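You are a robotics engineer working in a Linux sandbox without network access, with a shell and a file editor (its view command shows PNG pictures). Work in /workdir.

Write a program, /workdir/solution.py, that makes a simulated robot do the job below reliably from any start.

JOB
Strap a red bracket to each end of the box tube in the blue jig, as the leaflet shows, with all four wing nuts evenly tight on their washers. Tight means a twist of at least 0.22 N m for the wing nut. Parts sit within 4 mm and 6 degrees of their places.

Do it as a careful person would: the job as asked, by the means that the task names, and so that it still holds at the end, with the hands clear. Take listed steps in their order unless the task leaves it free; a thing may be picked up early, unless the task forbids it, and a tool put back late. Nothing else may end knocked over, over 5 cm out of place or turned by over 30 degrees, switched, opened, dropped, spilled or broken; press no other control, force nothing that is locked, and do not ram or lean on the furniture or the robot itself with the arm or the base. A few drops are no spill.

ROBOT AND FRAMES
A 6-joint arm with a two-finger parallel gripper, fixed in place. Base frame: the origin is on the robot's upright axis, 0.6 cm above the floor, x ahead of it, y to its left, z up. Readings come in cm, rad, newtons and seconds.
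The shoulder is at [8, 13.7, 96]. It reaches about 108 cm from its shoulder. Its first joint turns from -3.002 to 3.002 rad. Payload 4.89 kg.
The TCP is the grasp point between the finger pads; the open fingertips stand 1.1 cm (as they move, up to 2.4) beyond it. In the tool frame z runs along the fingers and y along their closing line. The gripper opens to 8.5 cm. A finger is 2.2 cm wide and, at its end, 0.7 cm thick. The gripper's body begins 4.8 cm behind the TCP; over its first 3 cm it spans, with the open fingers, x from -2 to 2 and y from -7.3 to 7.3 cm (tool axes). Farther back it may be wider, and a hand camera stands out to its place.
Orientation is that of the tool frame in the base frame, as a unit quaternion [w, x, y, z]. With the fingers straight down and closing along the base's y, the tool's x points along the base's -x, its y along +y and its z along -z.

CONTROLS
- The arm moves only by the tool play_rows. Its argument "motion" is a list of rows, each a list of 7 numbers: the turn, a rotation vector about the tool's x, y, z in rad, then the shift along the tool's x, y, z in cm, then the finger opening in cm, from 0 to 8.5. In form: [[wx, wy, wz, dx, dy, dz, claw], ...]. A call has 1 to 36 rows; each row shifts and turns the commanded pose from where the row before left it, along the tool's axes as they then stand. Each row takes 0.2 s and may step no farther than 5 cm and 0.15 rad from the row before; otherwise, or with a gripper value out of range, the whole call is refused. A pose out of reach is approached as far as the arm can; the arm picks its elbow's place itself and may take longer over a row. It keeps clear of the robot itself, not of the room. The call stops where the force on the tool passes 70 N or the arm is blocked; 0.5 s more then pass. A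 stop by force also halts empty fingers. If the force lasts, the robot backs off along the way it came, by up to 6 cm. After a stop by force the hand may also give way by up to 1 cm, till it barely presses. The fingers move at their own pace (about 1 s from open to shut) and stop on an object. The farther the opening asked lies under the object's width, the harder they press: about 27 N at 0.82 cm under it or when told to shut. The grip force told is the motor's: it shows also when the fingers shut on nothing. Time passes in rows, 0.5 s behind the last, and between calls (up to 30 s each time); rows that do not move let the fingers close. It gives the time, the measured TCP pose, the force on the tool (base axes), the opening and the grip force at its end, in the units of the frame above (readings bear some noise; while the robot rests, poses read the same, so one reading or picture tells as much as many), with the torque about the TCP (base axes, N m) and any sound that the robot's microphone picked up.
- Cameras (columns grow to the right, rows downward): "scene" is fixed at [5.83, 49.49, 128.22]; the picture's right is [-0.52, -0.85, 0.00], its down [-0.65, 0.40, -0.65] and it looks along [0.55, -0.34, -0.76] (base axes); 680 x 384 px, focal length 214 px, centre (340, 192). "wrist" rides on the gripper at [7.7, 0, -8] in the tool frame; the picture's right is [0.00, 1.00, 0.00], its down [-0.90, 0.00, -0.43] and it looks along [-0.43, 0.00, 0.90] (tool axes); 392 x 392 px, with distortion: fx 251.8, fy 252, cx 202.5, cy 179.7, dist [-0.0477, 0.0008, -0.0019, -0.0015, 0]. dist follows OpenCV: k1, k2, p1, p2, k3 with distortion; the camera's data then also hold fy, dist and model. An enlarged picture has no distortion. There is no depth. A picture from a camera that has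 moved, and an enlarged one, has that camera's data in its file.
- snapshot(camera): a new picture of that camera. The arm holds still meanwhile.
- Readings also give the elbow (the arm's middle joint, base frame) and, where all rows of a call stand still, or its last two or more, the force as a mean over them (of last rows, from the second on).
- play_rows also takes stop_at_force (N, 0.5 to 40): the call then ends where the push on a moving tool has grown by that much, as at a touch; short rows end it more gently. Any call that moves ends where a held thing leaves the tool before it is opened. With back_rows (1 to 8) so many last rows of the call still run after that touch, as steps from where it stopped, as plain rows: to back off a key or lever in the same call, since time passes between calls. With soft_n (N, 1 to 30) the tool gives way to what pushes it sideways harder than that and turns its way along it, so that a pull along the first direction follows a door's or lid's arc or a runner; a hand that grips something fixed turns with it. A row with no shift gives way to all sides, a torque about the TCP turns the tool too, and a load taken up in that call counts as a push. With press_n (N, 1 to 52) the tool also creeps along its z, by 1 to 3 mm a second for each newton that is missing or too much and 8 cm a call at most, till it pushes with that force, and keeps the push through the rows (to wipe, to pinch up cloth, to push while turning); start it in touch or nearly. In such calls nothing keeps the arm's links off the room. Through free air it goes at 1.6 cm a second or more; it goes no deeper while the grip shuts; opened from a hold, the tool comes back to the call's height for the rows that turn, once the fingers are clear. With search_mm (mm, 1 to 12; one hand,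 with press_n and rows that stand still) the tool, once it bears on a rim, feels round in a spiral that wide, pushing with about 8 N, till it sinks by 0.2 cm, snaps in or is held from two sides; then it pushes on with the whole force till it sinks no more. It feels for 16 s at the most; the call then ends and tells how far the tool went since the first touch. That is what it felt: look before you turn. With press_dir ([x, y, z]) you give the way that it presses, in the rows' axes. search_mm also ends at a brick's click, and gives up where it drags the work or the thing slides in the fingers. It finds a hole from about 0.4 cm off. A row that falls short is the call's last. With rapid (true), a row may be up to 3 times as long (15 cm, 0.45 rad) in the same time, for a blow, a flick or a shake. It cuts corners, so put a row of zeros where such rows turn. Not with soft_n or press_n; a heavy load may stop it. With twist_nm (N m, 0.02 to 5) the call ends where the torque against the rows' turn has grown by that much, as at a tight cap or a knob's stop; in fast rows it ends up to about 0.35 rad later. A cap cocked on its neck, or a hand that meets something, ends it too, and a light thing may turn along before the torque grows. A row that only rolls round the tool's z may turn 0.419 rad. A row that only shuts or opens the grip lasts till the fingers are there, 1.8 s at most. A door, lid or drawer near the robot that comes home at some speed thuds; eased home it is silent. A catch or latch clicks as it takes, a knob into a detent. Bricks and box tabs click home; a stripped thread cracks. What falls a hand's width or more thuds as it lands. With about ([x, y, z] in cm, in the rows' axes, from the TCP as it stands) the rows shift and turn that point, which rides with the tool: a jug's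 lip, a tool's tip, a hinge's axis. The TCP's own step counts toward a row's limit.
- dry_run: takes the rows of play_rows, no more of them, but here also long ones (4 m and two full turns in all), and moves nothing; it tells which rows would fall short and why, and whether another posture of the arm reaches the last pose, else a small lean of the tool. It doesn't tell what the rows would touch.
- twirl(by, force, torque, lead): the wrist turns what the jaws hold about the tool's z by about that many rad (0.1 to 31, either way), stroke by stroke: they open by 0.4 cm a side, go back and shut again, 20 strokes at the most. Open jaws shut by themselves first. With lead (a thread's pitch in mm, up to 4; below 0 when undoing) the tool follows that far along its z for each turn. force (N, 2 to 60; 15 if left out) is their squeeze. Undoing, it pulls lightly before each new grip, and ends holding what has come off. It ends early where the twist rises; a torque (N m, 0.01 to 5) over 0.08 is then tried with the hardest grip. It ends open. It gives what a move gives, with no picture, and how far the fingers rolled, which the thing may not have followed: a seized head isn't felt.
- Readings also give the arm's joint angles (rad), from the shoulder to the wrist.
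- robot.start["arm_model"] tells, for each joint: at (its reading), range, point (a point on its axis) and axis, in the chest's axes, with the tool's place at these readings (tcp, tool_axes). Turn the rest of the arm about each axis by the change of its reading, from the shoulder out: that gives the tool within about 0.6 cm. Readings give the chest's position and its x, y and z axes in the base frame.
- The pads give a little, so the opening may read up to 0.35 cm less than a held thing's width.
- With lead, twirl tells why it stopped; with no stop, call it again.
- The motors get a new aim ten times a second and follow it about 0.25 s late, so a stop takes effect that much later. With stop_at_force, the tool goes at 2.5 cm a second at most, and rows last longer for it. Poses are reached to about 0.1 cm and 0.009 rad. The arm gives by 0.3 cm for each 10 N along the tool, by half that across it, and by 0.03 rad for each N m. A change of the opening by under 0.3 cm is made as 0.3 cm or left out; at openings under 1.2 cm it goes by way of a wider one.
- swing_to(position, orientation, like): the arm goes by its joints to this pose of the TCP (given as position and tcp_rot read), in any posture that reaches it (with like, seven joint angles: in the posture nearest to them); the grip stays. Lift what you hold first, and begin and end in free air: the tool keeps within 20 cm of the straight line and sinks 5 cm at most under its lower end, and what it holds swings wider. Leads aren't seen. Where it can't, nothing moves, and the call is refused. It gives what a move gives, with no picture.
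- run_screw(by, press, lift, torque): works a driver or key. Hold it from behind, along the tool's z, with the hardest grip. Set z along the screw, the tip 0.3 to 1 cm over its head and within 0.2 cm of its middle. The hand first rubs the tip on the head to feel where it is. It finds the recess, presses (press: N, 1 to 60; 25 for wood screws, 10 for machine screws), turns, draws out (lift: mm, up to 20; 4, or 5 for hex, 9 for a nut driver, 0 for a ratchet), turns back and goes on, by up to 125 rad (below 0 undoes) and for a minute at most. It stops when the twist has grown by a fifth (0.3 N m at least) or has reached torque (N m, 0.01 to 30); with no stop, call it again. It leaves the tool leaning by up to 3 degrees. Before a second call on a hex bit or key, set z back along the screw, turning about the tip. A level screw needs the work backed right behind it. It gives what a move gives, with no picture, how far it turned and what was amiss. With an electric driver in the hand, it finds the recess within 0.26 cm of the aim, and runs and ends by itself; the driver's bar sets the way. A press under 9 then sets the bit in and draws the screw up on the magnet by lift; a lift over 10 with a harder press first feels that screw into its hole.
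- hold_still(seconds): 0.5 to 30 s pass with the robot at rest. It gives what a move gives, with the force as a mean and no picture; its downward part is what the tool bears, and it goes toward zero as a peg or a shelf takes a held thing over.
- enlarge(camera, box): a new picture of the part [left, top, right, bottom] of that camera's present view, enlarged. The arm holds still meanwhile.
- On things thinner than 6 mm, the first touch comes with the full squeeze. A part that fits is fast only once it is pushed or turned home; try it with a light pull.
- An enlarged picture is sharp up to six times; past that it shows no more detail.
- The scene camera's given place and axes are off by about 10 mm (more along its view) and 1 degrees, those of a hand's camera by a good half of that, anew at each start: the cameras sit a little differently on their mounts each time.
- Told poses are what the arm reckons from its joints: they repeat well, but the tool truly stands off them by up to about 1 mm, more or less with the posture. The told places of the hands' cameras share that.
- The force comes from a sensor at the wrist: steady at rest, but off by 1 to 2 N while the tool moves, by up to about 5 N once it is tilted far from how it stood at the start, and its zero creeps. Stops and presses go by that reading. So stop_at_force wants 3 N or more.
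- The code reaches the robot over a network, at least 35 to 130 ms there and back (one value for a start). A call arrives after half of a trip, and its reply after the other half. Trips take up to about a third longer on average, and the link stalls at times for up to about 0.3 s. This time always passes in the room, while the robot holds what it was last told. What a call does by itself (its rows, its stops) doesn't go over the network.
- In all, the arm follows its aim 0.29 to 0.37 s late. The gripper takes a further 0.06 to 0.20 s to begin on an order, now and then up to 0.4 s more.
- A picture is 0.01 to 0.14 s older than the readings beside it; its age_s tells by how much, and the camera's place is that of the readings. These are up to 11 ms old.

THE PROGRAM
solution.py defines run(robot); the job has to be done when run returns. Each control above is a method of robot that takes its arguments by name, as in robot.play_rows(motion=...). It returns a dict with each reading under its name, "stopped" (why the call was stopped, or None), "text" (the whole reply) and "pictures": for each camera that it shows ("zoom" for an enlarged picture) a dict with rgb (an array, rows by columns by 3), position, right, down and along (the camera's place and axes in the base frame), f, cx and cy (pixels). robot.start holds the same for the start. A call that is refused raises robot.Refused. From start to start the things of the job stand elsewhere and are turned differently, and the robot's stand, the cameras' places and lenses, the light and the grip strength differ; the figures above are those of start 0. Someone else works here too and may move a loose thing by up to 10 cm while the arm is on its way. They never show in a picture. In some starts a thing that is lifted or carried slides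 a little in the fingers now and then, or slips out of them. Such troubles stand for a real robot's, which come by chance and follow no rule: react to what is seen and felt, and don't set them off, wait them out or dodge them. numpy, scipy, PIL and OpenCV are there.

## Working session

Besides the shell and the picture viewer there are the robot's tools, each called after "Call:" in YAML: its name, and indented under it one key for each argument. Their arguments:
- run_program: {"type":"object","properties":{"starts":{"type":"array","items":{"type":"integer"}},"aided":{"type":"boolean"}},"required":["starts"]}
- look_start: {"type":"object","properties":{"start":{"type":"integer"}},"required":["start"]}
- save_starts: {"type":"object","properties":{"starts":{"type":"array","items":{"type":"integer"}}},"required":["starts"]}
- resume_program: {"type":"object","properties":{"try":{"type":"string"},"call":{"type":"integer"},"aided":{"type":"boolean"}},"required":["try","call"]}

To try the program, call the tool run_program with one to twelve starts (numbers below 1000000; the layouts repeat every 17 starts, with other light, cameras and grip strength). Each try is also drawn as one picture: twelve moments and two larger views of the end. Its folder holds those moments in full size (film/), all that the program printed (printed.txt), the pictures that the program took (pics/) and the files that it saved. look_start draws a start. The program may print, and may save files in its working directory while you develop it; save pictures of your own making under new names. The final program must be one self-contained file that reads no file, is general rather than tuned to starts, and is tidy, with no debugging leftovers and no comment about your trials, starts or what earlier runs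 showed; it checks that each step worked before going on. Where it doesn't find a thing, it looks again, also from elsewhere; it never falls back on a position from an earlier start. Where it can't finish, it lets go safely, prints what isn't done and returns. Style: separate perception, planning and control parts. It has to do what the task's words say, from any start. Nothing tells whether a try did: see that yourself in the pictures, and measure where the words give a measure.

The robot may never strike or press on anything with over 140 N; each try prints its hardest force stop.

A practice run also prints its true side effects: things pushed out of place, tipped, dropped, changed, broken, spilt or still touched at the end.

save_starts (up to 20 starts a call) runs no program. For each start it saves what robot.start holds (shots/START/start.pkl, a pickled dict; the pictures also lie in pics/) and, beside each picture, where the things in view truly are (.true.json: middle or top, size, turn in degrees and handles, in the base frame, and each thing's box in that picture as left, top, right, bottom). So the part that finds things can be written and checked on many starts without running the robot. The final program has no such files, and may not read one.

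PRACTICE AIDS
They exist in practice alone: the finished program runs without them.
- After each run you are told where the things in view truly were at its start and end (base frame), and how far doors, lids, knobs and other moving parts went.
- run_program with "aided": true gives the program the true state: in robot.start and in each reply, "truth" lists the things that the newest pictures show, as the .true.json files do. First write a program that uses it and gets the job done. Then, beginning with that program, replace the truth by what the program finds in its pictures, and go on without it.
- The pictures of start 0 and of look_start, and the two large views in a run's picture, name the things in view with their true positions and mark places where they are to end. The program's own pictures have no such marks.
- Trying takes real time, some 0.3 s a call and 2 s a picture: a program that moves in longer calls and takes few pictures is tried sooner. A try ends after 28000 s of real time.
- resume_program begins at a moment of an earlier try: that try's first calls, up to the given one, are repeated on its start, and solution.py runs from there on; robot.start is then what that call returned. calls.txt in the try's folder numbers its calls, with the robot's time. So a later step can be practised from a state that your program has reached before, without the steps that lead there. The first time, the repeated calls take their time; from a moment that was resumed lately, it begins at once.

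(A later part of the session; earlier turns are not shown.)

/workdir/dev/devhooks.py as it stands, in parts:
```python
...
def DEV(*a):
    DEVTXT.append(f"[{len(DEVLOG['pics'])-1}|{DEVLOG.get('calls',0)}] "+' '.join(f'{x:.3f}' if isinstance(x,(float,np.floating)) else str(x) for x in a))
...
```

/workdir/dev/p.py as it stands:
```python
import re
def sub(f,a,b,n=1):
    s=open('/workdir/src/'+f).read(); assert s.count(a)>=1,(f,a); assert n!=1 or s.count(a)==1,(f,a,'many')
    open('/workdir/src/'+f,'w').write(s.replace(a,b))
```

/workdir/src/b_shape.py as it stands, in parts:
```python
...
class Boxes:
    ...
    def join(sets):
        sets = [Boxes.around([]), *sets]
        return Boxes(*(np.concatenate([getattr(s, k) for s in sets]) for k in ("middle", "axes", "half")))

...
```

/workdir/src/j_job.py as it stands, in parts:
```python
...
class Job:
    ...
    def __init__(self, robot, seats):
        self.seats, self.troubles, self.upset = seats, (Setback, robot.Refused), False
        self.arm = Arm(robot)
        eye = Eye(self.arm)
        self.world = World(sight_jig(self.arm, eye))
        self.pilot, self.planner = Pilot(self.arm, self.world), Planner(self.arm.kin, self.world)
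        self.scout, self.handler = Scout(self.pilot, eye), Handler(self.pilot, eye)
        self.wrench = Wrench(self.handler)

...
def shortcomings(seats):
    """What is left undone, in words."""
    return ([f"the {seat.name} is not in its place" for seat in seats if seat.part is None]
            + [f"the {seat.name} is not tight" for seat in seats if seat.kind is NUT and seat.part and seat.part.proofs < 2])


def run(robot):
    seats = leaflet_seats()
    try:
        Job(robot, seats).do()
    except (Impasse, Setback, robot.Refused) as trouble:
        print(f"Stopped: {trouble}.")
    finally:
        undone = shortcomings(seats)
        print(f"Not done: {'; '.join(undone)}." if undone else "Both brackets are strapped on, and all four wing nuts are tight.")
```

```bash
cd /workdir && cat src/h_arm.py src/i1_scout.py
```

```text
# ======================================================================
# Control: the arm and the hand's camera
# ======================================================================

class Setback(Exception):
    """A step did not work out; it may be tried anew."""


class Impasse(Exception):
    """The job cannot go on."""


class Arm:
    """Moves the tool to poses given in the base frame, and keeps the latest readings."""

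    GIVE = 0.03     # cm that the arm yields along the tool for each newton

    def __init__(self, robot):
        self.robot = robot
        self.kin = Kinematics(robot.start)
        self._take(robot.start)
        self.aim, self.claw = self.pose, min(self.opening, 8.5)

    def _take(self, reply):
        w, x, y, z = reply["tcp_rot"]
        self.pose = pose(Rotation.from_quat([x, y, z, w]).as_matrix(), reply["position"])
        self.force, self.torque = np.array(reply["wrist_force"], float), np.array(reply["torque"], float)
        self.opening, self.squeeze = reply["opening"], reply["finger_force"]
        self.stopped, self.text = reply["stopped"], reply["text"]
        self.reply = reply  # DEV

    def play(self, poses, **options):
        """Leads the tool through the poses, a row each. Gives why it stopped early, or None."""
        for first in range(0, len(poses), 36):
            part = [self.aim, *poses[first:first + 36]]
            steps = [inv(a) @ b for a, b in itertools.pairwise(part)]
            rows = np.array([[*rotvec(D[:3, :3]), *D[:3, 3], self.claw] for D in steps])
            rapid = not options and np.linalg.norm(rows[:, :3], axis=1).max() > 0.148
            self._take(self.robot.play_rows(motion=rows.round(6).tolist(), **({"rapid": True} if rapid else options)))
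            self.aim = part[-1]
            if self.stopped or "out of reach" in self.text:
                self.aim = self.pose
                break
            if "press_n" in options:
                crept = apply(inv(self.aim), self.pose[:3, 3]) * ((1, 1, 1) if "search_mm" in options else EZ)
                self.aim = self.aim @ pose(None, crept - EZ * self.GIVE * (self.force @ self.aim[:3, 2]))
        return self.stopped

    def follow(self, poses):
        """Goes along a route that should be free."""
        if self.play(poses) or gap(self.pose, poses[-1])[0] > 1.5:
            self.aim = self.pose
            raise Setback(f"a move was cut short ({self.stopped})")
        self.aim = blend(self.aim, self.pose, 0.5)

    def line(self, T, step=2.5, **options):
        shift, turn = gap(self.aim, T)
        return self.play([blend(self.aim, T, s) for s in eased(max(shift / step, turn / 0.1))], **options)

    def settle(self, T):
        """Goes to a pose close by, and makes up for what the first move leaves."""
        self.line(T)
        for _ in range(2):
            shift, turn = gap(T, self.pose)
            if shift > 0.07 or turn > 0.008:
                self.aim = self.pose
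                self.line(T)

    def feel(self, T, force=4.0, slow=0.7):
        """Goes straight to T, the last of the way slowly, unless it touches something first. Tells if it did.

        A jolt can pass for a touch, so only a stop that comes twice at the same place counts.
        """
        start, last = self.aim, -1.0
        length = gap(start, T)[0]
        for _ in range(6):
            done = (self.aim - start)[:3, 3] @ unit((T - start)[:3, 3])
            if done < last + 0.06:
                break
            marks, last = [done], done
            while marks[-1] < length - 1e-6:
                brisk = len(marks) > (4 if done else 1) and marks[-1] + 0.4 < length - slow
                marks.append(min(length, marks[-1] + (0.4 if brisk else 0.12)))
            if len(marks) < 2 or not self.play([blend(start, T, m / length) for m in marks[1:]], stop_at_force=force):
                return False
        return True

    def grip(self, opening):
        self.claw = float(np.clip(opening, 0, 8.5))
        self.play([self.aim] * 2)

    def rest(self, seconds=0.5):
        self._take(self.robot.hold_still(seconds=seconds))


class Eye:
    """The camera on the hand."""

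    def __init__(self, arm):
        self.arm = arm
        shot = arm.robot.snapshot(camera="wrist")["pictures"]["wrist"]
        self.whole = Picture(shot)
        self.told_mount = inv(arm.pose) @ self.whole.told
        self.correction = np.eye(4)

    @property
    def mount(self):
        return self.told_mount @ self.correction

    def take(self, middle=None, half=185.0):
        """A picture of the square around a pixel of the whole view."""
        half = float(np.clip(half, 33, 185))
        u, v = np.clip(self.whole.size / 2 if middle is None else middle, half, self.whole.size - half).tolist()
        box = [int(u - half), int(v - half), int(u + half), int(v + half)]
        picture = Picture(self.arm.robot.enlarge(camera="wrist", box=box)["pictures"]["zoom"], self.correction)
        picture.tool = picture.told @ inv(self.told_mount)
        opening = self.arm.opening
        picture.hand = Boxes.join([finger_boxes(opening).grown(0.08), knuckle_boxes(opening).grown(0.1)]).at(picture.tool)
        DEV_picture(picture, self)  # DEV
        return picture

    def frame(self, points, border=1.0):
        """A picture that just holds these points with a border (cm) around them."""
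        self.whole.camera = self.arm.pose @ self.mount
        uv = np.clip(self.whole.project(points), 0, self.whole.size)
        half = np.ptp(uv, axis=0).max() / 2 + border * self.whole.pixels_per_cm(points.mean(0))
        return self.take((uv.min(0) + uv.max(0)) / 2, half)


class Pilot:
    """Takes the hand, and the thing it holds, about the workplace without touching anything."""

    def __init__(self, arm, world):
        self.arm, self.world = arm, world
        self.held, self.hold = None, None

    def space(self):
        world = self.world
        load = None if self.held is None else self.held.shape.boxes.at(self.hold)
        return Space(self.arm.kin, Boxes.join([world.obstacles(self.held), world.doubtful()]), self.arm.opening, load)

    def travel(self, T):
        """Goes to a tool pose; tells if there was a clear way."""
        step, height = (4.5, 7) if self.held is None else (3.0, 3 if self.held.kind.small else 7)
        for pace, berth in ((1.0, 1.5), (0.5, 0.5)):
            route = self.space().route(self.arm.aim, T, pace * step, self.world.bench + height, berth)
            if route is not None:
                self.arm.follow(route + route[-1:])
                return True
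        return False


class Scout:
    """Carries the camera to where it is needed, and keeps what is known of the workplace up to date."""

    STATIONS = ((-43, -5), (-43, 15), (-20, 15), (-20, -7), (3, -7), (3, 15), (25, 15), (25, -7))

    def __init__(self, pilot, eye):
        self.pilot, self.eye, self.arm, self.world = pilot, eye, pilot.arm, pilot.world
        self.patience = 180     # how many more pictures may be searched in vain

    def view(self, target, distances, elevations, azimuths, suits=lambda eye: True):
        """Aims the camera at a point; angles are in degrees, azimuths against the jig's y. Tells if it could."""
        if self.arm.opening < 8 and Space(self.arm.kin, self.world.obstacles(), 8.5).clearance(self.arm.aim) > 0.5:
            self.arm.grip(8.5)
        ahead = azimuth(self.world.jig[:3, 1])
        poses = self.pilot.space().viewpoints(self.eye.mount, target, distances, np.radians(elevations),
                                              ahead + np.radians(azimuths), self.arm.aim)
        return any(suits((T @ self.eye.mount)[:3, 3]) and self.pilot.travel(T) for T in poses)

    def overviews(self, targets, distance, elevation, turn):
        """A whole picture of each of these points."""
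        return [self.eye.take() for target in targets
                if any(self.view(target, distance + np.array([0, 6, 12]), elevation - np.array([0, 10, 20]), turn + np.array(sides))
                       for sides in ([0], [25, -25, 50, -50]))]

    def close_ups(self, thing):
        """Up to three pictures of a thing, from well separated sides that leave it in open view."""
        middle, pictures = thing.middle, []
        points = apply(thing.pose, thing.shape.points[::7])
        screens, distance = self.world.obstacles(thing)[1:], 14 + 1.5 * thing.shape.radius

        def suits(eye, apart, shown):
            return (all(angle_between(eye - middle, p.eye - middle) > rad(apart) for p in pictures)
                    and np.mean(screens.entry(eye, points) > 0.99) >= shown)

        for apart, shown in ((42, 0.9), (35, 0.7), (35, 0.4), (25, 0.0)):
            elevations = (62, 45) if shown > 0.5 else (62, 45, 108, 35)
            while len(pictures) < 3 and self.view(
                    middle, (distance, distance + 7), np.add(elevations, 0 if pictures else 9), range(-180, 180, 30),
                    lambda eye: suits(eye, apart, shown)):
                pictures.append(self.eye.frame(points, 1.5))
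        return pictures

    def get_bearings(self):
        """Finds out exactly where the jig is, how the camera sits on the hand, and what lies where."""
        world = self.world
        world.things, world.surveyed = [], False
        for picture in self.overviews([world.jig[:3, 3]], 36, 75, 0):
            world.jig = upright_jig(fit_jig(picture, [*blue_patches(picture), world.jig])[0])
        ring = ((65, 0), (38, 0), (38, 80), (65, 130), (95, 90), (95, 0), (95, -90), (65, -130), (38, -80))
        of_jig = [self.eye.take() for elevation, turn in ring
                  if self.view(world.jig[:3, 3], (23, 27, 32), (elevation, 0.7 * elevation + 20), [turn])]
        for reach in ((1.6, 1.2, 0.8, 0.5), (0.8, 0.5), ()):
            self._calibrate(of_jig, reach, None)
        pictures = of_jig + self.overviews(self._stations(), 36, 78, 0) + self.overviews([apply(world.jig, (0, 24, 10))], 45, 38, 0)
        world.things.append(Thing(LEAFLET, find_leaflet(pictures, world)))
        for kind, count in STOCK.items():
            for T in itertools.islice(candidates(kind, pictures, world, False), count):
                world.things.append(Thing(kind, T))
        world.surveyed = True
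        before = world.jig
        self._calibrate(of_jig, (), self._touch_plate())
        for thing in world.things:
            thing.pose = world.jig @ inv(before) @ thing.pose
        for kind, count in STOCK.items():
            self._take_stock(kind, count, pictures)
        return True

    def _take_stock(self, kind, count, pictures):
        """Looks closely at what seemed to be such things, and for those that are missing."""
        world = self.world
        doubtful = [thing for thing in world.all(kind) if not self.examine(thing, 0.9)]
        world.things = [thing for thing in world.things if thing not in doubtful]
        near = [board.middle for board in world.all(PEG_BOARD) if kind is WASHER] + [None]
        while len(world.all(kind)) < count:
            if not (self._pick_out(kind, pictures, 0.9) or self.search(kind, near[0], 2)):
                return world.things.extend(doubtful if kind in BOARDS else [])

    def _stations(self):
        return apply(self.world.jig, [(x, y, 0) for x, y in self.STATIONS])

    def _touch_plate(self):
        """The height of the jig's plate by a touch where it is bare, or None."""
        over = self.world.jig @ pose(frame_zx(-EZ, -EY), (0, 0, fingertip(0)))
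        spots = [over @ pose(None, (x, y, 0)) for x in (0, -4, 4) for y in (0, -1.5, 1.5)]
        others = Boxes.join([thing.boxes for thing in self.world.things])
        self.arm.grip(0)
        for spot in sorted(spots, key=lambda T: -min(6.0, others.distance(T[:3, 3])[0]))[::3]:
            if self.pilot.travel(shifted(spot, 3 * EZ)):
                touched = self.arm.feel(shifted(spot, -0.8 * EZ), slow=1.6)
                height = self.arm.pose[2, 3] - fingertip(0)
                self.arm.line(shifted(spot, 7 * EZ))
                DEV("touch", height - self.world.jig[2, 3])  # DEV
                if touched and abs(height - self.world.jig[2, 3]) < 0.5:
                    return height
        return None

    def _calibrate(self, pictures, reach, height):
        fits = [(p, *fit(JIG, self.world.jig, [p], (*reach, 0.3, 0.2, 0.1))) for p in pictures]
        best = max((score for _, _, score in fits), default=0)
        sightings = [(p, T) for p, T, score in fits if score > max(0.25, 0.7 * best)]
        if len(sightings) < 3:
            raise Setback("the jig could not be made out")
        self.eye.correction, self.world.jig = calibrate(sightings, height)
        DEV("calibrate", [round(s, 2) for _, _, s in fits], self.eye.correction[:3, 3], self.world.jig[:3, 3])  # DEV
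        for picture in pictures:
            picture.camera = picture.told @ self.eye.correction

    def examine(self, thing, strictness=1.0):
        """Finds a thing's exact pose near where it is thought to be. Tells if it is there."""
        for _ in range(2):
            pictures = self.close_ups(thing)
            T, score = recognise(thing, pictures, self.world)
            DEV_fit("examine", thing, thing.pose if T is None else T, score, pictures, self.world)  # DEV
            if score < 0.7 * strictness * thing.kind.sure:
                return False
            shift, turn = thing.kind.miss(T, thing.pose)
            if shift > 0.4 or turn > 0.3:
                thing.misses.clear()
            thing.exact = score > strictness * thing.kind.sure
            if thing.exact or not thing.fitted:
                thing.pose = T
            if shift < 1.3:
                break
        return thing.exact

    def search(self, kind, near=None, rounds=4):
        """Looks for such a thing that is not among the known ones: round a place, then all over. None if in vain."""
        looks = [(self._stations(), 34, 80, [0], 1.0), (self._stations(), 28, 62, [60, -60], 0.85),
                 (self._stations(), 27, 85, [20, 160], 0.75)]
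        if near is not None:
            looks.insert(0, ([near], 28, 72, [0, 90, -90], 0.9))
        for targets, distance, elevation, turns, strictness in looks[:rounds]:
            pictures = [picture for turn in turns for picture in self.overviews(targets, distance, elevation, turn)]
            thing = self._pick_out(kind, pictures, strictness if kind.small else max(strictness, 0.9))
            if thing:
                return thing
            self.patience -= len(pictures)
            if self.patience < 0:
                raise Impasse(f"a {kind.name} could not be found")
        return None

    def _pick_out(self, kind, pictures, strictness):
        """A further thing of this kind that the pictures hint at and a close look bears out, or None."""
        for T in itertools.islice(candidates(kind, pictures, self.world, True), 5):
            thing = Thing(kind, T)
            self.world.things.append(thing)
            if self.examine(thing, strictness):
                return thing
            self.world.things.remove(thing)
        return None

    def locate(self, thing):
        """The thing, or one like it, with its own pose and those of the loose things beside it known exactly."""
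        kind, expected = thing.kind, thing.middle
        if not thing.exact and not self.examine(thing):
            self.world.things.remove(thing)
            thing = self.search(kind, expected, 2)
        self.world.fallen = None
        if thing is None:
            raise Setback(f"a {kind.name} is not where it was")
        if norm(thing.middle - expected) > 0.6:
            self.world.disturb(thing.boxes, 3.0, BOARDS if kind.small else PARTS + BOARDS)
            thing.exact = True
        for other in self.world.near(thing.boxes, 6.0, BOARDS) + self.world.near(thing.boxes, 2.5):
            if not (other.exact or other.fitted or self.examine(other, 0.85)):
                self.world.things.remove(other)
                if not self.search(other.kind, other.middle, 1) and other.kind in BOARDS:
                    self.world.things.append(other)
        return thing
```

```bash
cd /workdir && python - <<'E'
exec(open('/workdir/dev/p.py').read())
sub('j_job.py','''    except (Impasse, Setback, robot.Refused) as trouble:
        print(f"Stopped: {trouble}.")
    finally:
        undone = shortcomings(seats)
        print(f"Not done: {'; '.join(undone)}." if undone else "Both brackets are strapped on, and all four wing nuts are tight.")''','''    except Exception as trouble:
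        print(f"Stopped: {trouble}.")
        DEV(__import__("traceback").format_exc())  # DEV
    undone = shortcomings(seats)
    print(f"Not done: {'; '.join(undone)}." if undone else "Both brackets are strapped on, and all four wing nuts are tight.")''')
sub('j_job.py','(Setback, robot.Refused), False','(Setback, robot.Refused, np.linalg.LinAlgError), False')
E
cat dev/devhooks.py | head -90; cat dev/full.py; cat src/i3_wrench.py src/g3_seats.py
```

```text
import pickle,time,traceback
DEVLOG={'pics':[],'events':[]}
np.set_printoptions(precision=3,suppress=True,linewidth=170)
DEV_LIMIT=7000; DEVTXT=[]; DEVT0=time.time()
def DEV_picture(p,eye):
    p.id=len(DEVLOG['pics'])
    DEVLOG['pics'].append(dict(png=cv2.imencode('.png',p.rgb)[1],told=p.told,camera=p.camera,f=p.f,centre=p.centre,tool=p.tool,opening=eye.arm.opening,t=eye.arm.reply['time_s']))
def DEV(*a):
    DEVTXT.append(f"[{len(DEVLOG['pics'])-1}|{DEVLOG.get('calls',0)}] "+' '.join(f'{x:.3f}' if isinstance(x,(float,np.floating)) else str(x) for x in a))
def DEV_event(name,**k): DEVLOG['events'].append(dict(name=name,pic=len(DEVLOG['pics'])-1,**k))
class DEV_Robot:
    def __init__(s,r): s._r=r; s.start=r.start; s.Refused=r.Refused; DEVLOG['calls']=0; DEVLOG['truth']={}
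    def __getattr__(s,n):
        def f(**k):
            assert time.time()-DEVT0<DEV_LIMIT,'dev time limit'
            r=getattr(s._r,n)(**k); DEVLOG['calls']+=1
            if 'truth' in r: DEVLOG['truth'][len(DEVLOG['pics'])]=r['truth']
            extra=[l for l in r['text'].split('\n') if l.split(':')[0] not in ('time_s','position','tcp_rot','wrist_force','torque','opening','finger_force','joint angles','elbow','chest position','chest axes','taken','mean force') and not l.startswith('joints allow') and not l.startswith('stops so far') and 'times; it has' not in l and 'changed by as much as was asked' not in l]
            if extra: DEV('   >>',n,' / '.join(extra)[:400])
            return r
        return f
def DEV_run(body,robot):
    try: body(DEV_Robot(robot))
    except Exception: DEV(traceback.format_exc()); print(traceback.format_exc()[-600:])
    DEV('real',time.time()-DEVT0,'cpu',time.process_time())
    pickle.dump(DEVLOG,open('log.pkl','wb')); open('log.txt','w').write('\n'.join(DEVTXT)+'\n')

DEV_NAMES={'strap':'black bolt strap','tube':'box tube','bracket':'red angle bracket','washer':'large washer'}
def DEV_fit(tag,thing,T,score,pictures,world,frame=None):
    F=world.jig if frame is None else frame; c=thing.shape.middle if frame is None else apply(inv(thing.pose),frame[:3,3])
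    mid=apply(T,thing.shape.middle); tr=''
    if DEVLOG['truth']:
        cand=[t for t in DEVLOG['truth'][max(DEVLOG['truth'])] if t['name']==DEV_NAMES.get(thing.kind.name,thing.kind.name)]
        if cand:
            t=min(cand,key=lambda t:norm(t['centre']-mid)); tr=f"| truth-fit {((t['centre']-mid)@F[:3,:3]).round(2)} tilt {t['tilt']}"
    DEV(tag,thing.kind.name,f'{score:.2f} at',apply(inv(world.jig),mid).round(2),f'tilt {math.degrees(angle_between(T[:3,2],EZ)):.1f} moved',((apply(T,c)-apply(thing.pose,c))@F[:3,:3]).round(2),np.degrees(rotvec(T[:3,:3]@thing.pose[:3,:3].T)@F[:3,:3]).round(1),tr)
    DEV_event('fit',tag=tag,kind=thing.kind.name,T=T,score=score,pics=[p.id for p in pictures],world=[(t.kind.name,t.pose) for t in world.things if t is not thing],jig=world.jig,prior=thing.pose)

def DEV_state(job):
    W=job.world
    DEV_event('state',call=DEVLOG['calls']+DEVLOG.get('base',0),D=job.scout.eye.correction,jig=W.jig,world=[(t.kind.name,t.pose) for t in W.things],flags=[(t.exact,t.fitted,list(t.misses)) for t in W.things],
              seats=[W.things.index(s.part) if s.part else None for s in job.seats],claw=job.arm.claw,aim=job.arm.aim)
    DEV('state',sum(e['name']=='state' for e in DEVLOG['events'])-1,'t',job.arm.reply['time_s'],'real',round(time.time()-DEVT0),'cpu',round(time.process_time()))
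DEV_plain=run
def run(robot): DEV_run(DEV_plain,robot)
class Wrench:
    """Threads wing nuts on and tightens them, with the fingers on the hub between the wings."""

    WIDE = 5.2              # an opening that clears the wings
    ROLL = 2.9              # how far the wrist is rolled either way
    AHEAD = math.pi / 8     # the pads sit this far round the hub, with their edges close behind the wings
    WIND_UP = 0.17          # rad that the grip yields for each N m
    TIGHT = (0.36, 0.65)    # the twists (N m) between which all nuts are to end

    def __init__(self, handler):
        self.handler, self.pilot, self.arm, self.world = handler, handler.pilot, handler.arm, handler.world

    def _roll(self, tool):
        return self.arm.kin.inverse(tool, strict=False)[5]

    def slack(self, nut):
        """The turn that a nut has left to go down to its washer, by the count of its turns."""
        return (nut.pose[2, 3] - self.world.jig[2, 3] - BRACKET_TOP - WASHER_HEIGHT) / LEAD

    def start(self, tip, seat):
        """Sets the held nut on the tip of a bolt and turns it, pressing lightly, until its thread has caught."""
        arm, pilot, nut = self.arm, self.pilot, self.pilot.held
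        tip = turned(tip, EZ * (self._roll(tip @ inv(pilot.hold)) + self.ROLL - 0.3))
        for offset in self.handler.offers(seat.play):
            self.handler.bring(shifted(tip, offset), seat.entry, True)
            if abs(self.handler.lower(shifted(tip, offset), seat.push, 0.5, 1.0)) < 0.4:
                sunk = self._first_turn()
                if sunk is not None:
                    nut.pose = pose(frame_zx(EZ, (arm.pose @ pilot.hold)[:3, 0]), tip[:3, 3] - sunk * EZ)
                    pilot.held, nut.exact, nut.twist, nut.proofs = None, True, 0.0, 0
                    return arm.grip(self.WIDE)
            arm.line(shifted(arm.aim, 0.8 * EZ), 0.5)
        raise Setback(f"the {seat.name} did not catch its thread")

    def _first_turn(self):
        """Gives how far the held nut has gone down its thread in its first turn; None if it is still free.

        Where the sinking leaves a doubt, a pull tells. It has to be light, as the work lies loose in the jig.
        """
        arm = self.arm
        centre, before = (arm.pose @ self.pilot.hold)[:3, 3], self._roll(arm.pose)
        jammed = arm.play([turned(arm.aim, -EZ * 0.145 * k, centre) for k in range(1, 37)], press_n=5, twist_nm=0.2)
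        self.handler.check_hold(False)
        angle, sunk = self._roll(arm.pose) - before, centre[2] - (arm.pose @ self.pilot.hold)[2, 3]
        DEV("first stroke: sunk", sunk, "h", (arm.pose @ self.pilot.hold)[2, 3] - self.world.jig[2, 3], "F", arm.force, arm.torque, "angle", angle)  # DEV
        if jammed:
            arm.play([turned(arm.aim, EZ * (angle + 0.3) * s, centre) for s in eased((angle + 0.3) / 0.14)], press_n=2)
        elif sunk > 0.7 * LEAD * angle:
            return LEAD * angle
        seated = arm.pose
        arm.line(seated)
        if not arm.feel(shifted(seated, 0.6 * EZ), 3.0):
            return None
        arm.line(seated)
        return 0.0 if jammed else max(sunk, 0.0)

    def _grasp(self, nut):
        """Shuts the fingers on a nut's hub, with the wrist rolled back as far as the wings allow.

        Gives what the sensor read for the twist while the fingers were still open.
        """
        arm = self.arm
        place = nut.pose[:3, 3] + EZ * (0.42 + fingertip(HUB))
        tool = min((pose(frame_zx(-EZ, s * nut.pose[:3, 0]) @ rot(EZ * self.AHEAD), place) for s in (1, -1)),
                   key=lambda T: (self._roll(T) + self.ROLL) % (2 * math.pi))
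        if arm.claw != self.WIDE:
            arm.grip(self.WIDE)
        if gap(arm.pose, tool)[0] < 1:
            back = self._roll(arm.aim) - self._roll(tool)
            arm.play([tool @ pose(rot(EZ * back * (1 - s))) for s in eased(abs(back) / 0.4)] + [tool])
        else:
            self.leave()
            if not self.pilot.travel(shifted(tool, 3 * EZ)) or arm.feel(tool, 6.0, 0.0):
                raise Setback("the fingers did not get round a wing nut")
        zero = arm.torque[2]
        arm.grip(0)
        DEV("hub", arm.opening, "F", arm.force, arm.torque, "off", (inv(tool) @ arm.pose)[:3, 3], "roll", self._roll(arm.pose))  # DEV
        if abs(arm.opening - HUB) > 0.25:
            arm.grip(self.WIDE)
            raise Setback("a wing nut is not on its bolt as it should be")
        return zero

    def _turn(self, nut, angle, step, **options):
        """Turns the nut in the fingers clockwise, and keeps count."""
        arm = self.arm
        before, count = self._roll(arm.pose), math.ceil(abs(angle) / step)
        arm.play([arm.aim @ pose(rot(EZ * angle * k / count)) for k in (*range(1, count + 1), count, count)], **options)
        done = self._roll(arm.pose) - before
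        self._count(nut, done)
        DEV("turned", done, "slack", self.slack(nut), "F", arm.force, arm.torque, arm.opening)  # DEV

    @staticmethod
    def _count(nut, angle):
        nut.pose = shifted(turned(nut.pose, -EZ * angle), -EZ * LEAD * angle)

    def run_down(self, nut):
        """Runs a nut down until it is just short of its washer, or gets stiff."""
        stiff = False
        while self.slack(nut) > 1.6 and not stiff:
            self._grasp(nut)
            press = {"press_n": 4} if nut.pose[2, 3] - self.world.jig[2, 3] > THREAD_TOP - 0.09 else {}
            self._turn(nut, min(self.slack(nut) - 0.9, self.ROLL - self._roll(self.arm.aim)), 0.3, twist_nm=0.2, **press)
            stiff = bool(self.arm.stopped)
            self.arm.grip(self.WIDE)
        self.leave()

    def tighten(self, nut):
        """Gives a nut its next share of the tightening, in small steps, or eases it if it is too tight."""
        arm, (least, most) = self.arm, self.TIGHT
        if self.slack(nut) < -25:
            raise Impasse("a wing nut turns without getting tight")
        self.run_down(nut)
        zero, before = self._grasp(nut), self.slack(nut)
        share = float(np.clip(before - 0.2, 0.7, 1.4))
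        for _ in range(8):
            left = share - before + self.slack(nut)
            self._turn(nut, min(left, float(np.clip(0.8 * (least + 0.1 - nut.twist), 0.08, 0.36))), 0.06)
            nut.twist = arm.torque[2] - zero
            if nut.twist > least or share - before + self.slack(nut) < 0.05:
                break
        nut.proofs = nut.proofs + 1 if least < nut.twist < most and self.slack(nut) < 5 else 0
        DEV("TIGHT", apply(inv(self.world.jig), nut.pose[:3, 3])[:2].round(), nut.twist, "slack", self.slack(nut) + self.WIND_UP * nut.twist)  # DEV
        if nut.twist > most:
            self._turn(nut, max(-0.45, -self.ROLL - 0.1 - self._roll(arm.aim)), 0.06)
            nut.twist = least
        self._count(nut, -self.WIND_UP * (arm.torque[2] - zero))
        arm.grip(self.WIDE)

    def leave(self):
        """Lifts the open fingers off whatever nut they are round."""
        if self.pilot.space().clearance(self.arm.aim) < 1:
            self.arm.line(shifted(self.arm.aim, 3.5 * EZ), 1.5)


@dataclass
class Seat:
    """A part's place in the assembly."""
    name: str
    stage: int              # its step in the leaflet
    kind: Kind
    place: np.ndarray       # in the jig's frame
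    entry: float            # the height from which the part is lowered
    push: float             # the force with which it is lowered
    play: float = 0.15      # by how much the aim is changed when it does not go in
    drop: float = 0.0       # how far above its place it is let go, so that the fingers touch nothing
    part: Thing = None
    tries: int = 0          # the picks, good and bad, spent on it

    def takes(self, thing, world):
        """Whether a thing sits here."""
        if self.kind is NUT:
            offset = apply(inv(world.jig @ self.place), thing.pose[:3, 3])
            return norm(offset[:2]) < 0.6 and -1.0 < offset[2] < 0.25 and thing.pose[2, 2] > 0.99
        shift, turn = self.kind.miss(thing.pose, world.jig @ self.place)
        return shift < 0.39 and turn < rad(5.5)

    def holds_down(self, other):
        """Whether this seat has a part that keeps another seat's part in its place."""
        apart = norm((self.place - other.place)[:2, 3])
        return self.part is not None and self.stage > other.stage and apart < max(s.kind.shape.radius for s in (self, other))

    def aim(self, world):
        """The pose to bring a part to; what goes over the bolts is aimed at them as they stand."""
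        T = world.jig @ self.place
        if self.kind in (STRAP, TUBE):
            return T
        tips = apply(self.strap(world).pose, [(s * BOLT_X, 0, BOLT_TOP) for s in (1, -1)])
        if self.kind is BRACKET:
            line = tips[0] - tips[1]
            return pose(frame_zx(EZ, line * (line @ T[:3, 0])), (*(tips.mean(0) + 0.03 * T[:3, 1])[:2], T[2, 3]))
        return pose(T[:3, :3], (*min(tips, key=lambda tip: norm(tip - T[:3, 3]))[:2], T[2, 3]))

    def strap(self, world):
        return min(world.all(STRAP), key=lambda strap: norm(strap.middle - apply(world.jig, self.place[:3, 3])))

    def goals(self, world):
        turns = [pose(rot(EZ * k * math.pi / 6)) for k in range(12)] if self.kind is NUT else self.kind.twins
        return [(0.0, shifted(self.aim(world) @ turn, self.drop * EZ)) for turn in turns]


def leaflet_seats():
    """All seats in the leaflet's order. That of a nut is the tip of its bolt."""
    ends = (("left", -1), ("right", 1))
    bolts = [(f"{end} {side}", s * POCKET_X, y) for end, s in ends for side, y in (("rear", BOLT_X), ("front", -BOLT_X))]

    def across(s, x, z):
        return pose(rot(EZ * -s * math.pi / 2), (s * x, 0, z))

    return ([Seat(f"{end} strap", 1, STRAP, across(s, POCKET_X + 0.04, 0), 2.5, 8, 0.25) for end, s in ends]
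            + [Seat("tube", 2, TUBE, pose(None, (0, 0, BAR + TUBE_HEIGHT / 2)), 3.6, 12, 0.25)]
            + [Seat(f"{end} bracket", 3, BRACKET, across(s, POCKET_X, BRACKET_TOP), 3.7, 4, drop=0.5) for end, s in ends]
            + [Seat(f"{bolt} washer", 4, WASHER, pose(None, (x, y, BRACKET_TOP + WASHER_HEIGHT / 2)), 2.1, 4, drop=0.35)
               for bolt, x, y in bolts]
            + [Seat(f"{bolt} wing nut", 5, NUT, pose(None, (x, y, THREAD_TOP)), 1.6, 4) for bolt, x, y in bolts])
```

```bash
cd /workdir && cat src/a_geom.py src/b_shape.py src/d_fit.py
```

```text
import itertools
import math
from dataclasses import dataclass

import cv2
import numpy as np
from scipy import ndimage, optimize
from scipy.spatial import ConvexHull
from scipy.spatial.transform import Rotation

# ======================================================================
# Geometry (cm, rad; a pose is a 4 x 4 matrix)
# ======================================================================

EX, EY, EZ = np.eye(3)
rad = math.radians


def unit(v):
    v = np.asarray(v, float)
    return v / (np.linalg.norm(v, axis=-1, keepdims=True) + 1e-12)


def norm(v):
    return float(np.linalg.norm(v))


def wrap(a, period=2 * math.pi):
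    return (a + period / 2) % period - period / 2


def rot(vec):
    return cv2.Rodrigues(np.asarray(vec, float))[0]


def rotvec(R):
    return Rotation.from_matrix(R).as_rotvec()


def pose(R=None, p=(0, 0, 0)):
    T = np.eye(4)
    if R is not None:
        T[:3, :3] = R
    T[:3, 3] = p
    return T


def inv(T):
    return pose(T[:3, :3].T, -T[:3, :3].T @ T[:3, 3])


def apply(T, pts):
    return np.asarray(pts, float) @ T[:3, :3].T + T[:3, 3]


def shifted(T, d):
    """T moved by d, given in the axes of its parent frame."""
    return pose(T[:3, :3], T[:3, 3] + np.asarray(d, float))


def turned(T, vec, centre=None):
    """T turned by a rotation vector of its parent frame about a point (its own origin if none)."""
    centre = T[:3, 3] if centre is None else np.asarray(centre, float)
    R = rot(vec)
    return pose(R @ T[:3, :3], centre + R @ (T[:3, 3] - centre))


def frame_zx(z, x):
    """The rotation with this z axis and its x axis nearest to x."""
    z = unit(z)
    y = unit(np.cross(z, x))
    return np.column_stack([np.cross(y, z), y, z])


def heading(a):
    return np.array([math.cos(a), math.sin(a), 0.0])


def azimuth(v):
    return math.atan2(v[1], v[0])


def angle_between(a, b):
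    return math.acos(float(np.clip(unit(a) @ unit(b), -1, 1)))


def gap(A, B):
    """Distance and angle between two poses."""
    return norm(A[:3, 3] - B[:3, 3]), norm(rotvec(A[:3, :3].T @ B[:3, :3]))


def blend(A, B, s):
    R = A[:3, :3] @ rot(s * rotvec(A[:3, :3].T @ B[:3, :3]))
    return pose(R, (1 - s) * A[:3, 3] + s * B[:3, 3])


def block(xs, ys, zs):
    """Corners of a box with these ranges."""
    return np.array(list(itertools.product(xs, ys, zs)), float)


def lathe(profile, at=(0, 0), sides=32, phase=0.0):
    """Corners of an upright round or many-sided body with a profile of (radius, z)."""
    a = phase + np.arange(sides) * 2 * math.pi / sides
    return np.array([[at[0] + r * math.cos(t), at[1] + r * math.sin(t), z] for r, z in profile for t in a])


def mirrored(corners, axes):
    """A piece and its mirror images across the named axes."""
    signs = [(1, -1) if name in axes else (1,) for name in "xyz"]
    return [corners * s for s in itertools.product(*signs)]


class Boxes:
    """A set of oriented boxes: middles, axes (as columns) and half sizes."""

    def __init__(self, middle, axes, half):
        self.middle, self.axes, self.half = middle, axes, half

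    @staticmethod
    def around(pieces):
        low = np.array([p.min(0) for p in pieces]).reshape(-1, 3)
        high = np.array([p.max(0) for p in pieces]).reshape(-1, 3)
        return Boxes((low + high) / 2, np.tile(np.eye(3), (len(low), 1, 1)), (high - low) / 2)

    @staticmethod
    def join(sets):
        sets = [Boxes.around([]), *sets]
        return Boxes(*(np.concatenate([getattr(s, k) for s in sets]) for k in ("middle", "axes", "half")))

    def __getitem__(self, index):
        return Boxes(self.middle[index], self.axes[index], self.half[index])

    def at(self, T):
        return Boxes(apply(T, self.middle), T[:3, :3] @ self.axes, self.half)

    def grown(self, by):
        return Boxes(self.middle, self.axes, self.half + by)

    def extent(self):
        return np.einsum("nij,nj->ni", np.abs(self.axes), self.half)

    def tops(self):
        return (self.middle + self.extent())[:, 2]

    def lowest(self):
        return float((self.middle - self.extent())[:, 2].min())

    def distance(self, points):
        """From each point to the nearest box."""
        local = np.einsum("pni,nij->pnj", np.reshape(points, (-1, 1, 3)) - self.middle, self.axes)
        return np.linalg.norm(np.maximum(np.abs(local) - self.half, 0), axis=2).min(1, initial=1e3)

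    def gaps(self, other, most=2.0):
        """Each box's least gap to another set by separating axes: negative for an overlap, capped at most."""
        apart = np.abs(self.middle[:, None] - other.middle) - self.extent()[:, None] - other.extent()
        i, j = np.nonzero((apart < most).all(2))
        A, B = self.axes[i], other.axes[j]
        a, b = A.transpose(0, 2, 1), B.transpose(0, 2, 1)
        across = np.cross(a[:, :, None], b[:, None]).reshape(-1, 9, 3) + 1e-7 * a[:, :1]
        lines = unit(np.concatenate([a, b, across], 1) * 1e3)
        gaps = (np.abs(lines @ (other.middle[j] - self.middle[i])[:, :, None])
                - np.abs(lines @ A) @ self.half[i][:, :, None] - np.abs(lines @ B) @ other.half[j][:, :, None])
        least = np.full(len(self.middle), float(most))
        np.minimum.at(least, i, gaps[..., 0].max(1))
        return least

    def clearance(self, other, most=2.0):
        return float(self.gaps(other, most).min())

    def entry(self, eye, points):
        """Where each ray from eye to a point first enters a box, as a share of its length (inf if never)."""
        start = np.einsum("ni,nij->nj", eye - self.middle, self.axes)
        way = ((points - eye) @ self.axes).transpose(1, 0, 2) + 1e-9
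        a, b = (-self.half - start) / way, (self.half - start) / way
        near, far = np.minimum(a, b).max(2), np.maximum(a, b).min(2)
        return np.where((near < far) & (near > 0), near, np.inf).min(1, initial=np.inf)


class Shape:
    """A rigid thing made of convex pieces, with points along its edges for matching to pictures.

    rings are the rims of holes: (middle, normal, radius). step is the spacing of the edge points.
    """

    def __init__(self, pieces, step, rings=(), boxes=None):
        self.pieces, self.corners, self.step = pieces, np.concatenate(pieces), step
        self.boxes = Boxes.around(pieces) if boxes is None else boxes
        self.middle = (self.corners.min(0) + self.corners.max(0)) / 2
        self.radius = float(np.linalg.norm(self.corners - self.middle, axis=1).max())
        faces, rows = [], []
        for piece in pieces:
            hull = ConvexHull(piece)
            faces.append(np.unique(hull.equations.round(6), axis=0))
            rows += self._edge_points(hull, step)
        for middle, normal, radius in rings:
            R = frame_zx(normal, (1, 0.1, 0.01))
            for a in np.linspace(0, 2 * math.pi, max(10, int(2 * math.pi * radius / step)), endpoint=False):
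                rows.append((middle + radius * R @ heading(a), R @ heading(a + math.pi / 2), normal, normal, (1, 1, 0)))
        self.faces = np.concatenate(faces)
        self.first_face = np.cumsum([0] + [len(f) for f in faces[:-1]])
        rows = np.array(rows, float)
        p, n1, n2 = rows[:, 0], rows[:, 2], rows[:, 3]
        seam = (self._inside(p + 0.02 * (n2 - n1)) | self._inside(p + 0.02 * (n1 - n2)))
        seam &= ~self._inside(p + 0.02 * (n1 + n2)) & (np.abs((n1 * n2).sum(1)) < 0.01)
        rows = rows[~seam & ~self._inside(p)]
        self.points, self.tangents, self.side1, self.side2 = (rows[:, k] for k in range(4))
        self.sharp, self.weight = rows[:, 4, 0] > 0, rows[:, 4, 1]

    @staticmethod
    def _edge_points(hull, step):
        rows = []
        for i, j in ((i, j) for i, near in enumerate(hull.neighbors) for j in near if j > i):
            n1, n2 = hull.equations[i, :3], hull.equations[j, :3]
            if n1 @ n2 < 0.9999:
                a, b = hull.points[np.intersect1d(hull.simplices[i], hull.simplices[j])]
                n = max(1, round(norm(b - a) / step))
                kind = (n1 @ n2 < 0.8, min(1.0, norm(b - a) / step), 0)
                rows += [(a + (k + 0.5) / n * (b - a), unit(b - a), n1, n2, kind) for k in range(n)]
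        return rows

    def _inside(self, points):
        depth = points @ self.faces[:, :3].T + self.faces[:, 3]
        return (np.maximum.reduceat(depth, self.first_face, axis=1) < -0.005).any(1)

    def filling(self):
        """Points on the thing's edges and all through its body."""
        grids = [block(*(np.linspace(low + 0.01, high - 0.01, 2 + int((high - low) / (2 * self.step)))
                         for low, high in zip(piece.min(0), piece.max(0)))) for piece in self.pieces]
        return np.concatenate([self.points, *(grid[self._inside(grid)] for grid in grids)])

    def hides(self, eye, points):
        """Which points the thing hides from the eye; both are in its own frame."""
        depth = points @ self.faces[:, :3].T + self.faces[:, 3] + 0.01
        rate = (eye - points) @ self.faces[:, :3].T + 1e-12
        t = -depth / rate
        enter = np.maximum.reduceat(np.where(rate < 0, t, 0), self.first_face, axis=1)
        leave = np.minimum.reduceat(np.where(rate > 0, t, 1), self.first_face, axis=1)
        return (np.maximum(enter, 0) < np.minimum(leave, 1)).any(1)

    def edges_seen(self, eye):
        """The edge points that show from an eye in the thing's frame, and their weights (outlines count most)."""
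        look = eye - self.points
        front1, front2 = (look * self.side1).sum(1) > 0, (look * self.side2).sum(1) > 0
        index = np.nonzero((front1 != front2) | (self.sharp & front1))[0]
        index = index[~self.hides(eye, self.points[index])]
        crease = (front1 & front2)[index] & ((self.side1[index] * self.side2[index]).sum(1) < 0.99)
        return index, self.weight[index] * np.where(crease, 0.5, 1.0)

    def is_outline(self, eye, index):
        look = eye - self.points[index]
        return (look * self.side1[index]).sum(1) * (look * self.side2[index]).sum(1) < 0

    def resting(self, R, xy, floor):
        """The pose with this rotation whose middle is over xy and whose lowest corner is on the floor."""
        middle = R @ self.middle
        return pose(R, (xy[0] - middle[0], xy[1] - middle[1], floor - (self.corners @ R[2]).min()))


# ======================================================================
# Perception: pictures, and fitting the shapes to their edges
# ======================================================================

class Picture:
    """An undistorted picture with its camera's pose. hand holds the boxes of the fingers that block its view."""

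    COLOUR = np.array([[1 / 3, 1 / 3, 1 / 3], [2, -2, 0], [0.7, 0.7, -1.4]], np.float32)

    def __init__(self, shot, correction=np.eye(4)):
        self.rgb = np.asarray(shot["rgb"], np.uint8)
        self.told = pose(frame_zx(shot["along"], shot["right"]), shot["position"])
        self.f, self.centre = shot["f"], np.array([shot["cx"], shot["cy"]]) - 0.5
        self.size = np.array(self.rgb.shape[1::-1])
        self.camera = self.told @ correction
        self.tool, self.hand = None, Boxes.around([])
        self._slopes, self.tints = {}, {}

    @property
    def eye(self):
        return self.camera[:3, 3]

    def project(self, points):
        local = (points - self.eye) @ self.camera[:3, :3]
        return local[..., :2] / np.maximum(local[..., 2:], 0.1) * self.f + self.centre

    def rays(self, uv):
        flat = (np.asarray(uv, float) - self.centre) / self.f
        return np.concatenate([flat, np.ones_like(flat[..., :1])], -1) @ self.camera[:3, :3].T

    def on_level(self, uv, z):
        way = self.rays(uv)
        return self.eye + way * (z - self.eye[2]) / np.minimum(way[..., 2:], -1e-3)

    def holds(self, uv, border=3):
        return ((uv > border) & (uv < self.size - 1 - border)).all(-1)

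    def pixels_per_cm(self, point):
        return self.f / max(1.0, (point - self.eye) @ self.camera[:3, 2])

    def covered(self, boxes):
        """A mask of the pixels that these boxes cover."""
        mask = np.zeros(self.rgb.shape[:2], np.uint8)
        for middle, axes, half in zip(boxes.middle, boxes.axes, boxes.half):
            corners = middle + block(*zip(-half, half)) @ axes.T
            depth = (corners - self.eye) @ self.camera[:3, 2] - 1.5
            cuts = [corners[i] + (corners[j] - corners[i]) * depth[i] / (depth[i] - depth[j])
                    for i in np.nonzero(depth > 0)[0] for j in np.nonzero(depth <= 0)[0]]
            if depth.max() > 0:
                uv = self.project(np.array([*corners[depth > 0], *cuts]))
                cv2.fillConvexPoly(mask, cv2.convexHull(uv.round().astype(np.int32)), 1)
        return mask > 0

    def slopes(self, blur):
        """The structure tensor (xx, xy, yy) of the colour's slope, relative to the local brightness."""
        blur = 0.8 * 1.5 ** max(0, round(math.log(blur / 0.8, 1.5)))
        if blur not in self._slopes:
            image = cv2.GaussianBlur(self.rgb.astype(np.float32) @ self.COLOUR.T, (0, 0), blur)
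            image[..., 1:] /= image[..., :1] + 25
            gain = np.full_like(image, (blur + 0.5) / 8)
            gain[..., 0] /= cv2.blur(image[..., 0], (int(6 * blur) * 2 + 1,) * 2) + 20
            gx, gy = (cv2.Sobel(image, cv2.CV_32F, *d) * gain for d in ((1, 0), (0, 1)))
            self._slopes[blur] = np.stack([(gx * gx).sum(2), (gx * gy).sum(2), (gy * gy).sum(2)], -1)
        return self._slopes[blur]

    def edges(self, shape, T, screens=None):
        """The shape's edge points that show here: indices, weights, pixels and outward normals in the picture."""
        index, weight = shape.edges_seen(apply(inv(T), self.eye))
        points = apply(T, shape.points[index])
        uv = self.project(points)
        along = unit(self.project(points + 0.01 * shape.tangents[index] @ T[:3, :3].T) - uv)
        normal = along[:, ::-1] * (1, -1)
        outward = self.project(points + 0.01 * (shape.side1 + shape.side2)[index] @ T[:3, :3].T) - uv
        normal[(normal * outward).sum(1) < 0] *= -1
        keep = self.holds(uv)
        for boxes in (self.hand, screens):
            if boxes is not None and keep.any():
                reach = np.linalg.norm(points[keep] - self.eye, axis=1)
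                keep[keep] = boxes.entry(self.eye, points[keep]) > 1 - 0.15 / reach
        return index[keep], weight[keep], uv[keep], normal[keep]

    def trace(self, canvas, drawn, value, width):
        """Draws the edges of some (shape, pose) pairs on an image of this picture's size."""
        for shape, T in drawn:
            _, _, marks, normals = self.edges(shape, T)
            half = 0.7 * shape.step * min(self.pixels_per_cm(T[:3, 3]), self.f / 12) * normals[:, ::-1] * (1, -1)
            cv2.polylines(canvas, np.stack([marks - half, marks + half], 1).round().astype(np.int32), False, value, width)


def sample(image, uv):
    """An image's values at an array of pixels."""
    flat = np.reshape(uv, (-1, 2)).astype(np.float32)
    grid = np.concatenate([flat, np.zeros((1024 - len(flat) % 1024, 2), np.float32)]).reshape(-1, 1024, 2)
    values = cv2.remap(image, grid, None, cv2.INTER_LINEAR, borderMode=cv2.BORDER_REPLICATE)
    return values.reshape(-1, *image.shape[2:])[:len(flat)].reshape(*np.shape(uv)[:-1], *image.shape[2:])


FAINT_EDGE = 0.04


def find_edges(picture, uv, normal, reach, outline=False):
    """Along each normal, the offset (pixels) of the likeliest edge within reach, and how distinct it is.

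    On an outline the outermost edge is preferred, since shiny things have streaks inside.
    """
    steps = np.linspace(-1.3, 1.3, 27) * reach
    tensor = sample(picture.slopes(reach / 6), uv[:, None] + steps[:, None] * normal[:, None])
    nx, ny = normal[:, :1], normal[:, 1:]
    across = np.maximum(tensor[..., 0] * nx * nx + 2 * tensor[..., 1] * nx * ny + tensor[..., 2] * ny * ny, 0)
    aligned = (across / (tensor[..., 0] + tensor[..., 2] + 1e-9))[:, 1:-1] ** 2
    slope = np.sqrt(across)
    before, here, after = slope[:, :-2], slope[:, 1:-1], slope[:, 2:]
    distinct = aligned * here ** 2 / (here ** 2 + FAINT_EDGE ** 2) * ((here >= before) & (here > after))
    beyond = np.maximum.accumulate(np.pad(distinct, ((0, 0), (0, 1)))[:, :0:-1], axis=1)[:, ::-1]
    merit = distinct * here ** 0.2 * (1 - 0.6 * np.reshape(outline, (-1, 1)) * beyond ** 2)
    best = np.argmax(merit * np.exp(-(steps[1:-1] / reach) ** 2), axis=1)
    pick = np.arange(len(uv)), best
    fine = 0.5 * (after[pick] - before[pick]) / np.maximum(2 * here[pick] - before[pick] - after[pick], 1e-9)
    return steps[1:-1][best] + np.clip(fine, -0.5, 0.5) * (steps[1] - steps[0]), distinct[pick]


def edge_gradient(picture, points, normal):
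    """Pixels along each normal for a centimetre that its point moves along each base axis."""
    local = (points - picture.eye) @ picture.camera[:3, :3]
    slope = np.column_stack([normal, -(normal * local[:, :2]).sum(1) / local[:, 2]])
    return slope * (picture.f / local[:, 2:]) @ picture.camera[:3, :3].T


def agreement(slopes, weight, found):
    """The share of the edges that are found; less, if those that fix the place in some direction are lacking."""
    share = weight @ found / weight.sum() + 1e-9
    expected, seen = (slopes.T @ (slopes * w[:, None]) for w in (weight, weight * found / share))
    floor = 0.005 * np.trace(expected) * np.eye(3)
    weakest = np.linalg.eigvals(np.linalg.solve(expected + floor, seen + floor)).real.min()
    return float(share * min(1.0, weakest / 0.72))


FREE = (1, 1, 1, 3, 3, 3)
LEVEL = (1e-4, 1e-4, 1, 3, 3, 3)
FLAT = (1e-4, 1e-4, 1, 3, 3, 1e-3)
NEAR = (0.3, 0.25, 0.2, 0.12, 0.08, 0.06)


def fit(shape, T, pictures, reach=NEAR, slack=FREE, screens=None, about=None):
    """Draws a pose onto the edges in some pictures. Gives the pose and the share of its edges that are there.

    reach lists how far (cm) edges are sought, round by round. slack tells how far the pose may
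    turn about and shift along the base's axes, or those of the frame named about.
    Each picture may slide a little, as the arm's poses are not exact.
    """
    size = 6 + 2 * len(pictures)
    state = np.zeros(size)
    stiffness = np.concatenate([slack, np.full(size - 6, 0.03 if len(pictures) > 1 else 1e-4)]) ** -2.0
    axes, pivot = (np.eye(3), shape.middle) if about is None else (about[:3, :3], apply(inv(T), about[:3, 3]))
    score = 0.0
    for radius in reach if pictures else ():
        middle = apply(T, pivot)
        rows, misses, weights, distincts = [], [], [], []
        for k, picture in enumerate(pictures):
            index, weight, uv, normal = picture.edges(shape, T, screens)
            scale = picture.pixels_per_cm(middle)
            pixels = max(2.0, radius * scale)
            outline = shape.is_outline(apply(inv(T), picture.eye), index)
            miss, distinct = find_edges(picture, uv + scale * state[6 + 2 * k:8 + 2 * k], normal, pixels, outline)
            points = apply(T, shape.points[index])
            slope = edge_gradient(picture, points, normal)
            row = np.zeros((len(index), size))
            row[:, :3], row[:, 3:6] = np.cross(points - middle, slope) @ axes, slope @ axes
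            row[:, 6 + 2 * k:8 + 2 * k] = scale * normal
            rows.append(row / pixels)
            misses.append(miss / pixels)
            weights.append(weight)
            distincts.append(distinct)
        J, miss, weight, distinct = map(np.concatenate, (rows, misses, weights, distincts))
        if weight.sum() < 6:
            return T, 0.0
        step = np.zeros(size)
        for width in (1.0, 0.6, 0.4, 0.3):
            w = 2 * weight * distinct / (1 + ((miss - J @ step) / width) ** 2) ** 2
            step = np.linalg.solve(J.T @ (J * w[:, None]) + np.diag(stiffness), J.T @ (w * miss) - stiffness * state)
        state += step
        T = shifted(turned(T, axes @ step[:3], middle), axes @ step[3:6])
        score = agreement(J[:, 3:6], weight, distinct * np.exp(-((miss - J @ step) / 0.7) ** 2))
    return T, score
```

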